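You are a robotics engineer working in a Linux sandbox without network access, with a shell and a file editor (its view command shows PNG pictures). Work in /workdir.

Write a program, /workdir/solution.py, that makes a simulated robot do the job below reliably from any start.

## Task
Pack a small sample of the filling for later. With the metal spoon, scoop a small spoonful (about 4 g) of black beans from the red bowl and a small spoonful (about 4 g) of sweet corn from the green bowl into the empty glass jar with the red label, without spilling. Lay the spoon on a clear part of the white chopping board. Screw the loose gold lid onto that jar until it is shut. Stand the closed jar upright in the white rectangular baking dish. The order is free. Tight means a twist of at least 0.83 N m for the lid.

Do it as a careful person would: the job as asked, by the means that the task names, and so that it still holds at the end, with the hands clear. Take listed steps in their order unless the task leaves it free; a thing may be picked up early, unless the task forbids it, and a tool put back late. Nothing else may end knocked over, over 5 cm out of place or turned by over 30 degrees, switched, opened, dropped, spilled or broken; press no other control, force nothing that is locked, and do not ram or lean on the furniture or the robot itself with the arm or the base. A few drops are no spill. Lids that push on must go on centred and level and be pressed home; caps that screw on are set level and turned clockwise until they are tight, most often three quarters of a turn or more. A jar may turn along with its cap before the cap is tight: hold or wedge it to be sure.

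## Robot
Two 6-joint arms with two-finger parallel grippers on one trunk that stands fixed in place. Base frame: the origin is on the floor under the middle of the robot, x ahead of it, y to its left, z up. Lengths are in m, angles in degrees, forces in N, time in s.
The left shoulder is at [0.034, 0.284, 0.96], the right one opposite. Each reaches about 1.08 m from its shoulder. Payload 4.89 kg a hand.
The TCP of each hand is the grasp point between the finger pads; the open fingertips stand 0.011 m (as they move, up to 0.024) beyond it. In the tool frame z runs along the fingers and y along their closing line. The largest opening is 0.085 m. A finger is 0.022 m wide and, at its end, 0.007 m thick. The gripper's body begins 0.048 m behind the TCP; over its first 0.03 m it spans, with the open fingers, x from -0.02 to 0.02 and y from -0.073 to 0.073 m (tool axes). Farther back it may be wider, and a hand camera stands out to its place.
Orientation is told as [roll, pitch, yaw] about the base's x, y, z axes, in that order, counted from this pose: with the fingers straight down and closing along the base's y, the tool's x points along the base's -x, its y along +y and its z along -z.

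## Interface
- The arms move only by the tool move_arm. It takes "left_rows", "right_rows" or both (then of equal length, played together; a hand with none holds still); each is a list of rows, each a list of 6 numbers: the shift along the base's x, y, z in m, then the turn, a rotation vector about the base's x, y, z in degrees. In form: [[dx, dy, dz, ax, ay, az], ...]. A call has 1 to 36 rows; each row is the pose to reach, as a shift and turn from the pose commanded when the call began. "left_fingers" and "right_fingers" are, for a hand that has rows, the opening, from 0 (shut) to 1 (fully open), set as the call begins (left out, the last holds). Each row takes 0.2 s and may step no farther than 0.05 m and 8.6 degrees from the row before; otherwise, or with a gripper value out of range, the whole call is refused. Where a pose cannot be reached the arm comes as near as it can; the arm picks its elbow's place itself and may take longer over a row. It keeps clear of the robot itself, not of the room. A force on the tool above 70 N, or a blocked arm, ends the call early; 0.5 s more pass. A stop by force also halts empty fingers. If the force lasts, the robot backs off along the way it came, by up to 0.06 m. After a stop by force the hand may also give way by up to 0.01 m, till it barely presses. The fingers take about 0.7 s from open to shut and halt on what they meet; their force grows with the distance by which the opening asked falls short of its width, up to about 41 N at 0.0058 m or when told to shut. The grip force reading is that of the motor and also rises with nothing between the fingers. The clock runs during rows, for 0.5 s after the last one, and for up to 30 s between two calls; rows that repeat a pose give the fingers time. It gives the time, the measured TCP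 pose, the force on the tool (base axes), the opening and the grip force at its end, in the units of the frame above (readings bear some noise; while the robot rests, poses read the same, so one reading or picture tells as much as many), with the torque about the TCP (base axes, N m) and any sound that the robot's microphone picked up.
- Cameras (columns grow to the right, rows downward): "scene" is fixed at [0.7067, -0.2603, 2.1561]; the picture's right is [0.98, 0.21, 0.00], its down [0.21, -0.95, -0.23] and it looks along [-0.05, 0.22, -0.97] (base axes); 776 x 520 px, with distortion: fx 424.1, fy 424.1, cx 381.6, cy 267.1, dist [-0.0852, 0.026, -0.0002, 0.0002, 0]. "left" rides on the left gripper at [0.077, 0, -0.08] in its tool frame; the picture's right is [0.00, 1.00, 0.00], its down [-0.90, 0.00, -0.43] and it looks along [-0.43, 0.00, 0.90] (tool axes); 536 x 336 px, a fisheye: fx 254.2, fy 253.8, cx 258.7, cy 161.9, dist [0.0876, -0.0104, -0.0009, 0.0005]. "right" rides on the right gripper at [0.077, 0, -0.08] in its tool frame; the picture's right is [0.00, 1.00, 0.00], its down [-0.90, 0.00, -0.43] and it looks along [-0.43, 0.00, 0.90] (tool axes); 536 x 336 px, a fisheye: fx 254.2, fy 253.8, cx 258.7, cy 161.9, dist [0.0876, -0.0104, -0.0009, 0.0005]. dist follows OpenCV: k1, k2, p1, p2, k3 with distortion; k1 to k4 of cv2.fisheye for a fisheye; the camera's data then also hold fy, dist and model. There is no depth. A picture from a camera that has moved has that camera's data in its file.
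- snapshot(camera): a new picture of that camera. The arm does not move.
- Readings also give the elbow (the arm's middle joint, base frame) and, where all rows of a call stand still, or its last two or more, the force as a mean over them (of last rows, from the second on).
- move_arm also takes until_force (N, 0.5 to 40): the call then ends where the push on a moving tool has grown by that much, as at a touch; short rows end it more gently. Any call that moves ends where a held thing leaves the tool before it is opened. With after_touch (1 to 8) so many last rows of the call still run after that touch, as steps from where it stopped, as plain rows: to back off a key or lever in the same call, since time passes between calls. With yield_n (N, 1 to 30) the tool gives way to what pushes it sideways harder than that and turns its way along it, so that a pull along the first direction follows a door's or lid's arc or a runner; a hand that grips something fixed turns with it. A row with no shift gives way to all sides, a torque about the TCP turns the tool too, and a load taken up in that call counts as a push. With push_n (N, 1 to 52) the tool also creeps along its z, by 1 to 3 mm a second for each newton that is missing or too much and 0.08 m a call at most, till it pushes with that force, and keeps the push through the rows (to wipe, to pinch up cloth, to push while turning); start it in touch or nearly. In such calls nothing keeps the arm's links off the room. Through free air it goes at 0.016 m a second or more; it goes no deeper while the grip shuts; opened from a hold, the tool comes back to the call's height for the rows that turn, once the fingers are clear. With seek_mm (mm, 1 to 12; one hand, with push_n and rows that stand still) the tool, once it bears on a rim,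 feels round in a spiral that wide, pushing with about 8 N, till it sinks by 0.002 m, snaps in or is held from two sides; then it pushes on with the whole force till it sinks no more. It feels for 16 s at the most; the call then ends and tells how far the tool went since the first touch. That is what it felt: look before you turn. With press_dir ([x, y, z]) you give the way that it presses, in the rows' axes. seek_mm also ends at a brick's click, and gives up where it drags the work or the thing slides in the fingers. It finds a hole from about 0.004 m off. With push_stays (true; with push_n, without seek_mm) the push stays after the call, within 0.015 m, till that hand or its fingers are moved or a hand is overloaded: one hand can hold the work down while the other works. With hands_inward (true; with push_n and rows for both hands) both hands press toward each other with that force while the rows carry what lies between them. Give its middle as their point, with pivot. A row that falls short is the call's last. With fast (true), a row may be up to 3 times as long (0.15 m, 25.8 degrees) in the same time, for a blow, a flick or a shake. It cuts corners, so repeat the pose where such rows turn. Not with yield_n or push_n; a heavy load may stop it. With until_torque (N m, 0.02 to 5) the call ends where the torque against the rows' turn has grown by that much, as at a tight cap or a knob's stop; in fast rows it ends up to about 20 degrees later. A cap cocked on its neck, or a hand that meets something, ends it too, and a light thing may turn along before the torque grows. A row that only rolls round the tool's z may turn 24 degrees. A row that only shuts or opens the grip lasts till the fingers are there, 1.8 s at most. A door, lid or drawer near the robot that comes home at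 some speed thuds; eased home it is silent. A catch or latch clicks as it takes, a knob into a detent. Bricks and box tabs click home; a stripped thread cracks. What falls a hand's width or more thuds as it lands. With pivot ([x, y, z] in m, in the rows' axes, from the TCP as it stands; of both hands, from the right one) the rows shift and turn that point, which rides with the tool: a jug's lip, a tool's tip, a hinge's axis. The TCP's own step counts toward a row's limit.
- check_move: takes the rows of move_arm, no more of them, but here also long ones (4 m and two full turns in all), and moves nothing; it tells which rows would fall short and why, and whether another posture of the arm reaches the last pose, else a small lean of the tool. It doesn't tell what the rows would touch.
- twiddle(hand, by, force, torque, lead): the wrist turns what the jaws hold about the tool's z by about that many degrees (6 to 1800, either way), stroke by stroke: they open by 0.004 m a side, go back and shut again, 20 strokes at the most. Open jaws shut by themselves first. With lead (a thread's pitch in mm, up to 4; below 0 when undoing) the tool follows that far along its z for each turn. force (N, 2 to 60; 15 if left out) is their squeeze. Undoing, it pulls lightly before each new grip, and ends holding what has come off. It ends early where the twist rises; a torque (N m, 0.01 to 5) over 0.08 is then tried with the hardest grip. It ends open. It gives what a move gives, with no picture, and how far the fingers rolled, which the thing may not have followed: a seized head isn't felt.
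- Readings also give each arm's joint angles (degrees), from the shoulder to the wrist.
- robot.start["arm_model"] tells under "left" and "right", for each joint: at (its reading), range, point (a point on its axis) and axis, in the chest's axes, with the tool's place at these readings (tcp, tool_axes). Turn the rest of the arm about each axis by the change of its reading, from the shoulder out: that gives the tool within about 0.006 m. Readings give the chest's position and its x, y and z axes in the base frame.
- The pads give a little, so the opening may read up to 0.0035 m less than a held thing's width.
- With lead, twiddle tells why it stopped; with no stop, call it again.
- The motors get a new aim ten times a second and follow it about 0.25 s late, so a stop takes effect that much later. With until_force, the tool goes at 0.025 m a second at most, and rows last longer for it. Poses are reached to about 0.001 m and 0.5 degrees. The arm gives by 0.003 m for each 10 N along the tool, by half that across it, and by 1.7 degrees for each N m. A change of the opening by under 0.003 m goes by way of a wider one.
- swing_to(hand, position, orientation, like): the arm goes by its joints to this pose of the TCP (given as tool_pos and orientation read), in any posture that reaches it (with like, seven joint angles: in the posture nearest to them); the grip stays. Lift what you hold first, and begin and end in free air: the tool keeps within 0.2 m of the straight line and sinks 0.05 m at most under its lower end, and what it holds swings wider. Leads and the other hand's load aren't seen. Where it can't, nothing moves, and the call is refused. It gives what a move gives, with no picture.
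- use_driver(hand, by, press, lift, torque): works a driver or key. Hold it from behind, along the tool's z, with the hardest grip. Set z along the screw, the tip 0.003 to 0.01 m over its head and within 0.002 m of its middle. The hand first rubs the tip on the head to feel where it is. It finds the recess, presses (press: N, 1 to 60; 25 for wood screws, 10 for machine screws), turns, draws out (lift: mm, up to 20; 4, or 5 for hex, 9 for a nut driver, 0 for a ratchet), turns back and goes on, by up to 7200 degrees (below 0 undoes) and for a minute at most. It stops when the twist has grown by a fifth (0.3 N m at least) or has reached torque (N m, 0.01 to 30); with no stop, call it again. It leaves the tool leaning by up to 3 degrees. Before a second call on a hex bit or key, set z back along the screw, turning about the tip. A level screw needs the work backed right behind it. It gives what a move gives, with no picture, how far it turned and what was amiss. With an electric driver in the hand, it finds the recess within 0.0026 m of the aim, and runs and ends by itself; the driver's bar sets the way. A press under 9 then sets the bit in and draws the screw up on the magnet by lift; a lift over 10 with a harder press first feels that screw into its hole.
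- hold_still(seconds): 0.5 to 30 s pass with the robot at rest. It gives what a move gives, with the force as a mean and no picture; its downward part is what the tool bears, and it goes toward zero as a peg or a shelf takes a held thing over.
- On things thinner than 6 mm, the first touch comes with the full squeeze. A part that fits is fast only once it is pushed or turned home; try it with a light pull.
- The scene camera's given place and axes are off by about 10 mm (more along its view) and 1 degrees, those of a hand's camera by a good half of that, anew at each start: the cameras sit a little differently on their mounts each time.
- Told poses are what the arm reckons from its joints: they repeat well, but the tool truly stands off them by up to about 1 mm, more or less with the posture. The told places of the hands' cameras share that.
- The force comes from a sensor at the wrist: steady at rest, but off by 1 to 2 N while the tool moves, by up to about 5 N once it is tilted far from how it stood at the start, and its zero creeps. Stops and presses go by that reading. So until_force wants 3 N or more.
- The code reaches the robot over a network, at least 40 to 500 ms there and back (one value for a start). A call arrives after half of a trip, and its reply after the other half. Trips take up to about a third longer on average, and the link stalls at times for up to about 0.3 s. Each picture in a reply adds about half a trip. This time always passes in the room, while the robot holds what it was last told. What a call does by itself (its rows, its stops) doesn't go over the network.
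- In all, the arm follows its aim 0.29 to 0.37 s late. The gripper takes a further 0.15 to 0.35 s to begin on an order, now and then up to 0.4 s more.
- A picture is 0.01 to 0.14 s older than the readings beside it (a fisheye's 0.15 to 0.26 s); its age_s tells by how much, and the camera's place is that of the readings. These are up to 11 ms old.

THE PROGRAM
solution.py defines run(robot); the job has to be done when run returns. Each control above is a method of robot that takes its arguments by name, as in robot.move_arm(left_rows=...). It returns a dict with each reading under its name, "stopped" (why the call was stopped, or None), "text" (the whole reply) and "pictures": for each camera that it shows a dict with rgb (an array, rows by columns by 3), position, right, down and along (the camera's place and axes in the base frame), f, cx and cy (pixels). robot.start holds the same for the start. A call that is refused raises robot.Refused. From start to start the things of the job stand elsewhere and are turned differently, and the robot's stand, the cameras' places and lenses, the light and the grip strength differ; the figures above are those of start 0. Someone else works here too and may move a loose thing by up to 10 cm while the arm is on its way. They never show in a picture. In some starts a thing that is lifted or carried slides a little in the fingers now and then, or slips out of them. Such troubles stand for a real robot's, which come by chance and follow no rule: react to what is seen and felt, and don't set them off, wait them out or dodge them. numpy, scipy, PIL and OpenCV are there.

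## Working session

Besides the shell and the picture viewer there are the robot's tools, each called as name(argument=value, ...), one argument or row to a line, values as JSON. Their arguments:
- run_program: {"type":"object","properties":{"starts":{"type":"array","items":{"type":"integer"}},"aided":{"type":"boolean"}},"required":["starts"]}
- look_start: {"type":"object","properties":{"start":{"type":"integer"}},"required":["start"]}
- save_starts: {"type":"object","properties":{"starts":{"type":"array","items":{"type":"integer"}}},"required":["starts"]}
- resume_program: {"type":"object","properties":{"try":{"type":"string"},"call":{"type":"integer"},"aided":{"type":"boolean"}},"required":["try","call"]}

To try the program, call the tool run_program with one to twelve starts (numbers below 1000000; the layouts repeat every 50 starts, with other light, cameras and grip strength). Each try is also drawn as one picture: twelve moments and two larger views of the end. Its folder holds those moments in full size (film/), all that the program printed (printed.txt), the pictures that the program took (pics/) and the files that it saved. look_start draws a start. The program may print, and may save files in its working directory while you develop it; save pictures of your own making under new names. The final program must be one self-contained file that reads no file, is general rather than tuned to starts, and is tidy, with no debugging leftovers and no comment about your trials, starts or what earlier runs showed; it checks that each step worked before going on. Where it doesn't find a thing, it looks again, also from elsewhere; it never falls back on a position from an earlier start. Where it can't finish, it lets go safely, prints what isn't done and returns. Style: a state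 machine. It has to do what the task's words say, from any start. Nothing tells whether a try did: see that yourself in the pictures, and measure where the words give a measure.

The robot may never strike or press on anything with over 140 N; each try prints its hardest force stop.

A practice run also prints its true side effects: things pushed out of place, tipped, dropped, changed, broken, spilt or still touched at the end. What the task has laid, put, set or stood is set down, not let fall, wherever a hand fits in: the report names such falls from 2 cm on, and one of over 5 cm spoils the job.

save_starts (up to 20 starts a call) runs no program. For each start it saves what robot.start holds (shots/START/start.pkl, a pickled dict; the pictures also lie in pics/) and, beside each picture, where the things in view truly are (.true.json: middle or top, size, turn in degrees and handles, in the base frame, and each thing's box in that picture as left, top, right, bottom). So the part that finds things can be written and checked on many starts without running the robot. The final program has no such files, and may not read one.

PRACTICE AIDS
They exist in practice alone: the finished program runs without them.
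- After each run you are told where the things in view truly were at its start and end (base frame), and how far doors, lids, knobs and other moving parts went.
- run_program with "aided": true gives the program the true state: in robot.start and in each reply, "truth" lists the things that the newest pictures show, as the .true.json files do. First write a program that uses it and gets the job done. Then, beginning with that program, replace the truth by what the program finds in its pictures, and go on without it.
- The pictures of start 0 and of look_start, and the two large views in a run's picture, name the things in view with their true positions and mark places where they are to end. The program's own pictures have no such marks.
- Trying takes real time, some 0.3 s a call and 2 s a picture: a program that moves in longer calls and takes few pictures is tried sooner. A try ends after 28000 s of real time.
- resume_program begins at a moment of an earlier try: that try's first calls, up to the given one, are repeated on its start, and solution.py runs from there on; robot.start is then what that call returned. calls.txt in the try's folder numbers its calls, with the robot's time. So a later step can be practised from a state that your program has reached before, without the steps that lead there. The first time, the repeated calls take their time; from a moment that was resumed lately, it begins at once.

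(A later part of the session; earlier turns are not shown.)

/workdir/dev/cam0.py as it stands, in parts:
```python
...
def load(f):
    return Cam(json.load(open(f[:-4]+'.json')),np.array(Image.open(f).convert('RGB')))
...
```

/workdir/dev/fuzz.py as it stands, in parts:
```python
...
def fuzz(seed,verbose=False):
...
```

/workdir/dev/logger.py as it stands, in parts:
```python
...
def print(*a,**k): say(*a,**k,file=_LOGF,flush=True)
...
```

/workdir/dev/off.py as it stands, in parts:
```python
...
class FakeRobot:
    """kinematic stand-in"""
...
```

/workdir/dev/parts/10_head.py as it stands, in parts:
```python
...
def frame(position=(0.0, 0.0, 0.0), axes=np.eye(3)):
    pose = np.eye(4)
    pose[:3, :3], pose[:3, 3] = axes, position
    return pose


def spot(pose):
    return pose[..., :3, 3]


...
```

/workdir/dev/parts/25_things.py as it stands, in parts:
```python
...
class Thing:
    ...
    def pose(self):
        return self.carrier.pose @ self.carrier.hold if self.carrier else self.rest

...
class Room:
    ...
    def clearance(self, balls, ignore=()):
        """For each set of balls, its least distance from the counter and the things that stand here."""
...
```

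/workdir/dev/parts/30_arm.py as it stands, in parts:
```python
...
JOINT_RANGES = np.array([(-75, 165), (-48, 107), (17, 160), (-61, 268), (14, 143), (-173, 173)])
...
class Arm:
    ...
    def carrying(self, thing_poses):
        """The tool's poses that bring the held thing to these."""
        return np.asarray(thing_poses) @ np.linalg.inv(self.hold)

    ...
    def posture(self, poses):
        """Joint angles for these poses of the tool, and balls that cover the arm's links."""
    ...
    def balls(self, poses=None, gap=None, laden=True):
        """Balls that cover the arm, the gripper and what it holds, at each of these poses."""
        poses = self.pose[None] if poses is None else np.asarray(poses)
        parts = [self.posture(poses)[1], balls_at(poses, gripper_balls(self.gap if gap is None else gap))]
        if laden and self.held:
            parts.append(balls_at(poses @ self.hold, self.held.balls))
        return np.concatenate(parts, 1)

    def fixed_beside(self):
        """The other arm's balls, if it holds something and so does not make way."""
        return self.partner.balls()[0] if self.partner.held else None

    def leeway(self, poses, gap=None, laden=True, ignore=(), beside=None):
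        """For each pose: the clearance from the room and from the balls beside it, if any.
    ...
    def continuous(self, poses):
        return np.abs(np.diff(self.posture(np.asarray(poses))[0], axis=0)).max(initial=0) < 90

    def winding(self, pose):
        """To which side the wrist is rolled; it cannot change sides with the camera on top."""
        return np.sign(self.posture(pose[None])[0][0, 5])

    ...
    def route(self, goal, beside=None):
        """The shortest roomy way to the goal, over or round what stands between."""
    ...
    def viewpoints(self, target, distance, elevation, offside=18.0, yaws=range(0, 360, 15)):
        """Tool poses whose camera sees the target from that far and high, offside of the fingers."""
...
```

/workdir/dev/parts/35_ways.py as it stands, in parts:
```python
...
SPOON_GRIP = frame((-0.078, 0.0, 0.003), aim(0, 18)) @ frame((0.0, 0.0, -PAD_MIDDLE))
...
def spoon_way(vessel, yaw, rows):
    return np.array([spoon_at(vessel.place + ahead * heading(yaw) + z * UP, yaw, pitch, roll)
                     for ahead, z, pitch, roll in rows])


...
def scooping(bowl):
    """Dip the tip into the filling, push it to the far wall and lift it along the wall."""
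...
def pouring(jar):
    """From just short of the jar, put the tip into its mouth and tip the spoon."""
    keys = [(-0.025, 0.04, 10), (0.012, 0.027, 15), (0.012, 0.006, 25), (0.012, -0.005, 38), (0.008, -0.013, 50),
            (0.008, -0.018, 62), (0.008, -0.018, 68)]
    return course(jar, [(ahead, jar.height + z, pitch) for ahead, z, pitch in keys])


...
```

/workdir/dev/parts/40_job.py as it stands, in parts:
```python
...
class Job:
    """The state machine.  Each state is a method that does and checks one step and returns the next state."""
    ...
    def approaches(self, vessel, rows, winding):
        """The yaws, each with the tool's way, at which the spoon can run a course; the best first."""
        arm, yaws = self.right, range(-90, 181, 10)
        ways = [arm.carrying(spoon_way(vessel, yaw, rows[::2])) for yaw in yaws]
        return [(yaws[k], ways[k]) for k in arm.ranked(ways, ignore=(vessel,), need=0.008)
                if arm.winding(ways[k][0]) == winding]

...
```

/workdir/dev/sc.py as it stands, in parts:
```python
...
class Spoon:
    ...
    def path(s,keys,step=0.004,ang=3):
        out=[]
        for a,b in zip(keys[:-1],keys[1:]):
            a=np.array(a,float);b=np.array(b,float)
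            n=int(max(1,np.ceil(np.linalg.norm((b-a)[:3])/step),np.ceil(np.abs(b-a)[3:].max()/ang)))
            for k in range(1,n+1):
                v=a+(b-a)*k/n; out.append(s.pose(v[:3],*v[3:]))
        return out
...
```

```bash
cd /workdir; cat > /tmp/t56.py <<'E'
import sys; A=sys.argv[1:]; sys.argv=sys.argv[:1]
exec(open('/workdir/dev/fuzz.py').read())
def table(job,ves,rows):
    R=job.right; out=[]
    for yaw in range(-90,181,10):
        way=R.carrying(spoon_way(ves,yaw,rows[::2])); j=R.posture(way)[0]; sl=np.minimum(j-JOINT_RANGES[:,0],JOINT_RANGES[:,1]-j).min(0)
        c=job.room.clearance(R.balls(way),(ves,)).min()
        if c>-0.01 and sl.min()>-8: out.append('%d:%+d c%.0f j%d:%.0f%s'%(yaw,R.winding(way[0]),c*1000,sl.argmin(),sl.min(),'' if R.continuous(way) else ' X'))
    _print('   ',ves.name,' | '.join(out))
for s in map(int,A):
    job=fuzz(s); st=job.link.robot.state; L,R=job.arms; room=job.room
    if st in('scoop','pour'):
        _print('   winding',R.winding(R.pose)); b=job.to_scoop[0]; table(job,room.jar,pouring(room.jar)); table(job,b,scooping(b))
    if st in('carry_jar','grip_jar'):
        _print('   L',spot(L.pose),L.posture(L.pose[None])[0].round(),'R',spot(R.pose),R.held)
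        poses=L.viewpoints(room.dish.place,0.42,58,15); lw=L.leeway(poses,beside=L.fixed_beside()); _print('   ',(lw*1000).round())
        for k in np.argsort(-lw)[:3]:
            try: L.route(poses[k],R.balls()[0]); _print('    ok',k)
            except OutOfReach: _print('    no route',k,L.posture(poses[k][None])[0].round())
E
python3 /tmp/t56.py 11 27 6 86 29 70 75 13 2>&1 | cut -c1-330
```

```text
11 FAIL carry_jar: the left hand finds no place to look from | moved None | injar 2 slow 1 | spoon 0.45 0.59 beans 0.51 0.28 corn 0.48 -0.10 jar 0.58 0.01 lid 0.50 -0.25 dish 0.84 0.27
   L [0.8502 0.3707 1.1085] [[ -19.   65.    0.   30.   44. -134.]] R [0.7838 0.0631 1.1553] None
    [ -74.   40.   43.   27.   22. -245. -245. -245. -245. -245. -245. -245. -245. -245. -245. -245. -245. -245. -245.   72.   68.   72.   82.   36.]
    no route 22 [[-24.  -5. 112. 139.  54. 137.]]
    no route 21 [[-30.   3. 100. 119.  45. 112.]]
    no route 19 [[-30.  31.  56.  72.  45.  69.]]
27 FAIL carry_jar: the left hand finds no place to look from | moved lid | injar 2 slow 1 | spoon 0.50 0.38 beans 0.60 0.16 corn 0.52 -0.15 jar 0.48 0.08 lid 0.54 -0.33 dish 0.90 0.25
   L [0.8991 0.3542 1.1085] [[ -18.   64.    5.   45.   39. -120.]] R [0.7921 0.0667 1.1553] None
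    [ -54.   40.   44.   28.   22. -245. -245. -245. -245. -245. -245. -245. -245. -245. -245. -245. -245. -245. -245.   61.   68.   75.   72.   30.]
    no route 21 [[-25.  11.  92. 124.  47. 118.]]
    no route 22 [[-19.   4. 104. 143.  56. 142.]]
    no route 20 [[-27.  23.  73.  99.  43.  95.]]
6 FAIL grip_jar: the left hand finds no place to look from | moved None | injar 2 slow 1 | spoon 0.67 0.47 beans 0.55 0.29 corn 0.66 -0.35 jar 0.70 0.09 lid 0.55 -0.30 dish 0.87 0.18
   L [ 0.6211 -0.0087  1.0286] [[ 43.  36.  97. 185. 147.  34.]] R [ 0.3899 -0.48    1.24  ] None
    [  15.   54.   37.   24. -245. -245. -245. -245. -245. -245. -245. -245. -245. -245. -245. -245. -245. -245. -245.   69.   69.   80.   58.   16.]
    no route 21 [[-19.   6.  99. 131.  49. 126.]]
    no route 20 [[-22.  16.  83. 107.  44. 101.]]
    no route 19 [[-22.  31.  58.  81.  43.  80.]]
86 FAIL pour: the spoon finds no way in | moved None | injar 1 slow 0 | spoon 0.59 0.51 beans 0.56 0.20 corn 0.62 -0.10 jar 0.67 0.11 lid 0.60 -0.30 dish 0.89 0.22
   winding 1.0
    jar 20:-1 c97 j2:-3 | 30:-1 c97 j5:-6 | 40:+1 c97 j2:1 | 50:+1 c96 j2:1 | 60:+1 c96 j2:-1 | 70:+1 c96 j2:-6
    corn bowl -70:-1 c-5 j4:1 | -60:-1 c21 j4:-4 | -50:-1 c26 j4:-7 | -30:-1 c26 j4:-7 | -20:-1 c26 j4:-2 | -10:-1 c26 j4:7 | 0:-1 c26 j5:12 | 10:-1 c26 j5:1 | 20:+1 c26 j5:-4 | 30:+1 c26 j5:8 | 40:+1 c26 j2:11 | 50:+1 c26 j2:15 | 60:+1 c26 j4:16 | 70:+1 c26 j4:14 | 80:+1 c26 j4:15 | 90:+1 c26 j4:19 | 100:+1 c26 j4:23 | 110:+1 c
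29 FAIL scoop: the spoon finds no way in | moved None | injar 0 slow 0 | spoon 0.60 0.39 beans 0.72 0.40 corn 0.71 -0.19 jar 0.53 0.19 lid 0.60 -0.25 dish 0.94 0.26
   winding 1.0
    jar 0:-1 c140 j4:-5 | 10:-1 c140 j4:3 | 20:-1 c140 j4:15 | 30:-1 c140 j5:6 | 40:-1 c140 j5:-4 | 50:+1 c140 j5:1 | 60:+1 c140 j5:13 | 70:+1 c140 j5:24 | 80:+1 c140 j4:19 | 90:+1 c140 j4:15 | 100:+1 c140 j4:14 | 110:+1 c140 j2:13 | 120:+1 c140 j2:6 | 130:+1 c130 j2:-6
    bean bowl 
70 FAIL scoop: the spoon finds no way in | moved None | injar 0 slow 0 | spoon 0.67 0.44 beans 0.58 0.07 corn 0.61 -0.16 jar 0.74 0.08 lid 0.60 -0.30 dish 0.97 0.17
   winding 1.0
    jar 20:-1 c109 j2:-4 | 30:+1 c109 j5:-4 | 40:+1 c109 j2:-1 | 50:+1 c109 j2:-4
    bean bowl -50:-1 c28 j4:-7 | -10:-1 c28 j4:-7 | 0:-1 c28 j4:3 | 10:-1 c28 j5:12 | 20:-1 c28 j5:3 | 30:-1 c28 j5:-5 | 40:+1 c28 j5:-1 | 50:+1 c28 j5:9 | 60:+1 c28 j5:20 | 70:+1 c19 j4:17 | 80:+1 c-8 j4:11 | 120:+1 c14 j4:21 | 130:+1 c26 j2:19
75 FAIL scoop: the spoon finds no way in | moved None | injar 0 slow 0 | spoon 0.71 0.55 beans 0.71 0.40 corn 0.58 -0.04 jar 0.72 -0.03 lid 0.60 -0.25 dish 0.89 0.28
   winding 1.0
    jar -30:-1 c108 j4:-8 | -20:-1 c109 j4:-3 | -10:-1 c109 j4:5 | 0:-1 c109 j5:15 | 10:-1 c109 j5:4 | 20:-1 c109 j5:-6 | 30:+1 c109 j5:3 | 40:+1 c108 j5:15 | 50:+1 c108 j5:26 | 60:+1 c108 j4:18 | 70:+1 c108 j4:14 | 80:+1 c108 j4:14 | 90:+1 c107 j2:11 | 100:+1 c107 j2:3
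    bean bowl 40:-1 c4 j5:-4
13 FAIL scoop: the spoon finds no way in | moved jar | injar 0 slow 0 | spoon 0.58 0.46 beans 0.62 0.29 corn 0.57 -0.19 jar 0.76 0.10 lid 0.60 -0.35 dish 0.99 0.21
   winding 1.0
    jar 
    bean bowl 0:-1 c28 j4:-3 | 10:-1 c28 j4:7 | 20:-1 c28 j5:9 | 30:-1 c28 j5:2 | 40:-1 c28 j5:-5 | 50:+1 c28 j5:-3 | 60:+1 c-10 j5:5 | 90:+1 c-7 j4:16 | 100:+1 c1 j4:10
```

```bash
cd /workdir; cat > /tmp/t57.py <<'E'
import sys; sys.path.insert(0,'/workdir/dev')
exec(open('/workdir/dev/off.py').read())
job=Job(FakeRobot(8)); room=job.room; room.counter=0.91; R=job.right; R.held=room.spoon; room.spoon.carrier=R; R.hold=np.linalg.inv(SPOON_GRIP)
for ves,rows in ((room.jar,pouring(room.jar)),(room.beans,scooping(room.beans))):
    print(ves.name,'  y:',*['%5.2f'%y for y in np.arange(-0.35,0.51,0.05)])
    for x in np.arange(0.4,0.86,0.05):
        line=[]
        for y in np.arange(-0.35,0.51,0.05):
            ves.rest=frame((x,y,0.91)); line.append('%2d/%-2d'%tuple(len(job.approaches(ves,rows,w)) for w in (-1,1)))
        print('  x %.2f'%x,*line)
    ves.rest=None
print([ (k,pickle.load(open(f'/workdir/shots/{k}/start.pkl','rb'))['chest position']) for k in range(6)])
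E
python3 /tmp/t57.py
```

```text
jar   y: -0.35 -0.30 -0.25 -0.20 -0.15 -0.10 -0.05 -0.00  0.05  0.10  0.15  0.20  0.25  0.30  0.35  0.40  0.45  0.50
  x 0.40  6/9   5/10  5/10  5/11  6/10  6/10  5/9   5/8   4/8   3/10  3/10  3/9   3/9   3/5   0/0   0/0   0/0   0/0 
  x 0.45  3/9   3/9   4/9   5/10  5/10  4/9   4/9   3/9   4/10  3/10  2/9   3/9   3/7   2/4   0/0   0/0   0/0   0/0 
  x 0.50  3/8   4/9   4/9   5/10  5/9   4/9   4/9   3/10  3/10  3/9   3/9   3/8   4/5   0/0   0/0   0/0   0/0   0/0 
  x 0.55  3/8   4/8   4/9   4/9   2/9   4/8   3/10  3/10  2/10  2/9   3/9   3/7   0/2   0/0   0/0   0/0   0/0   0/0 
  x 0.60  3/9   4/8   3/9   4/9   3/10  3/10  3/10  3/9   3/9   3/9   3/6   2/4   0/0   0/0   0/0   0/0   0/0   0/0 
  x 0.65  3/9   4/9   3/11  3/10  3/10  3/9   3/9   2/9   3/9   3/7   2/3   0/0   0/0   0/0   0/0   0/0   0/0   0/0 
  x 0.70  3/10  3/10  3/10  3/9   3/10  2/9   3/9   3/8   3/6   2/3   0/0   0/0   0/0   0/0   0/0   0/0   0/0   0/0 
  x 0.75  2/9   3/9   3/9   3/9   3/9   3/8   3/7   3/5   0/1   0/0   0/0   0/0   0/0   0/0   0/0   0/0   0/0   0/0 
  x 0.80  3/8   3/9   3/9   2/7   3/7   3/5   2/3   0/0   0/0   0/0   0/0   0/0   0/0   0/0   0/0   0/0   0/0   0/0 
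  x 0.85  3/6   3/6   3/5   2/4   0/2   0/0   0/0   0/0   0/0   0/0   0/0   0/0   0/0   0/0   0/0   0/0   0/0   0/0 
bean bowl   y: -0.35 -0.30 -0.25 -0.20 -0.15 -0.10 -0.05 -0.00  0.05  0.10  0.15  0.20  0.25  0.30  0.35  0.40  0.45  0.50
  x 0.40  4/2   3/4   3/7   3/9   4/12  5/12  5/10  5/10  4/10  3/11  2/10  3/10  3/9   3/8   3/8   3/7   3/5   3/4 
  x 0.45  2/3   3/4   2/7   3/9   4/11  5/10  4/10  3/9   3/11  3/11  2/10  2/9   3/9   3/8   3/7   3/6   3/5   2/3 
  x 0.50  1/1   2/2   3/5   4/7   5/10  4/10  4/10  3/12  2/10  3/10  3/9   3/9   3/8   2/8   3/6   3/5   3/4   1/3 
  x 0.55  1/0   3/3   3/3   4/7   3/10  4/10  3/11  3/11  3/10  2/9   2/9   3/8   3/8   3/7   3/6   4/5   2/3   0/1 
  x 0.60  2/1   3/1   3/3   4/7   3/11  3/11  2/10  2/10  3/10  3/9   3/8   2/8   3/7   3/6   3/5   2/5   0/2   0/0 
  x 0.65  2/3   3/4   3/4   3/8   2/10  2/8   3/10  3/9   2/9   3/8   3/8   3/8   2/6   3/5   3/4   1/3   0/1   0/0 
  x 0.70  2/3   3/4   2/3   2/5   3/7   2/7   3/9   3/8   3/8   2/8   3/7   3/7   3/6   3/4   2/3   0/1   0/0   0/0 
  x 0.75  2/2   3/2   3/1   2/3   3/6   3/7   2/9   3/8   3/8   3/8   3/6   3/6   3/5   2/4   0/2   0/0   0/0   0/0 
  x 0.80  3/0   2/1   3/1   3/3   3/6   3/6   3/8   3/7   3/7   3/6   3/6   3/4   2/4   0/2   0/0   0/0   0/0   0/0 
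  x 0.85  3/0   2/1   3/1   3/2   2/5   3/5   3/7   3/7   3/6   3/5   3/5   1/3   1/2   0/0   0/0   0/0   0/0   0/0 
[(0, [0.0, 0.0001, 0.96]), (1, [-0.0001, 0.0, 0.96]), (2, [-0.0001, -0.0, 0.9602]), (3, [-0.0001, 0.0, 0.96]), (4, [-0.0002, -0.0001, 0.96]), (5, [-0.0002, -0.0001, 0.9601])]
```

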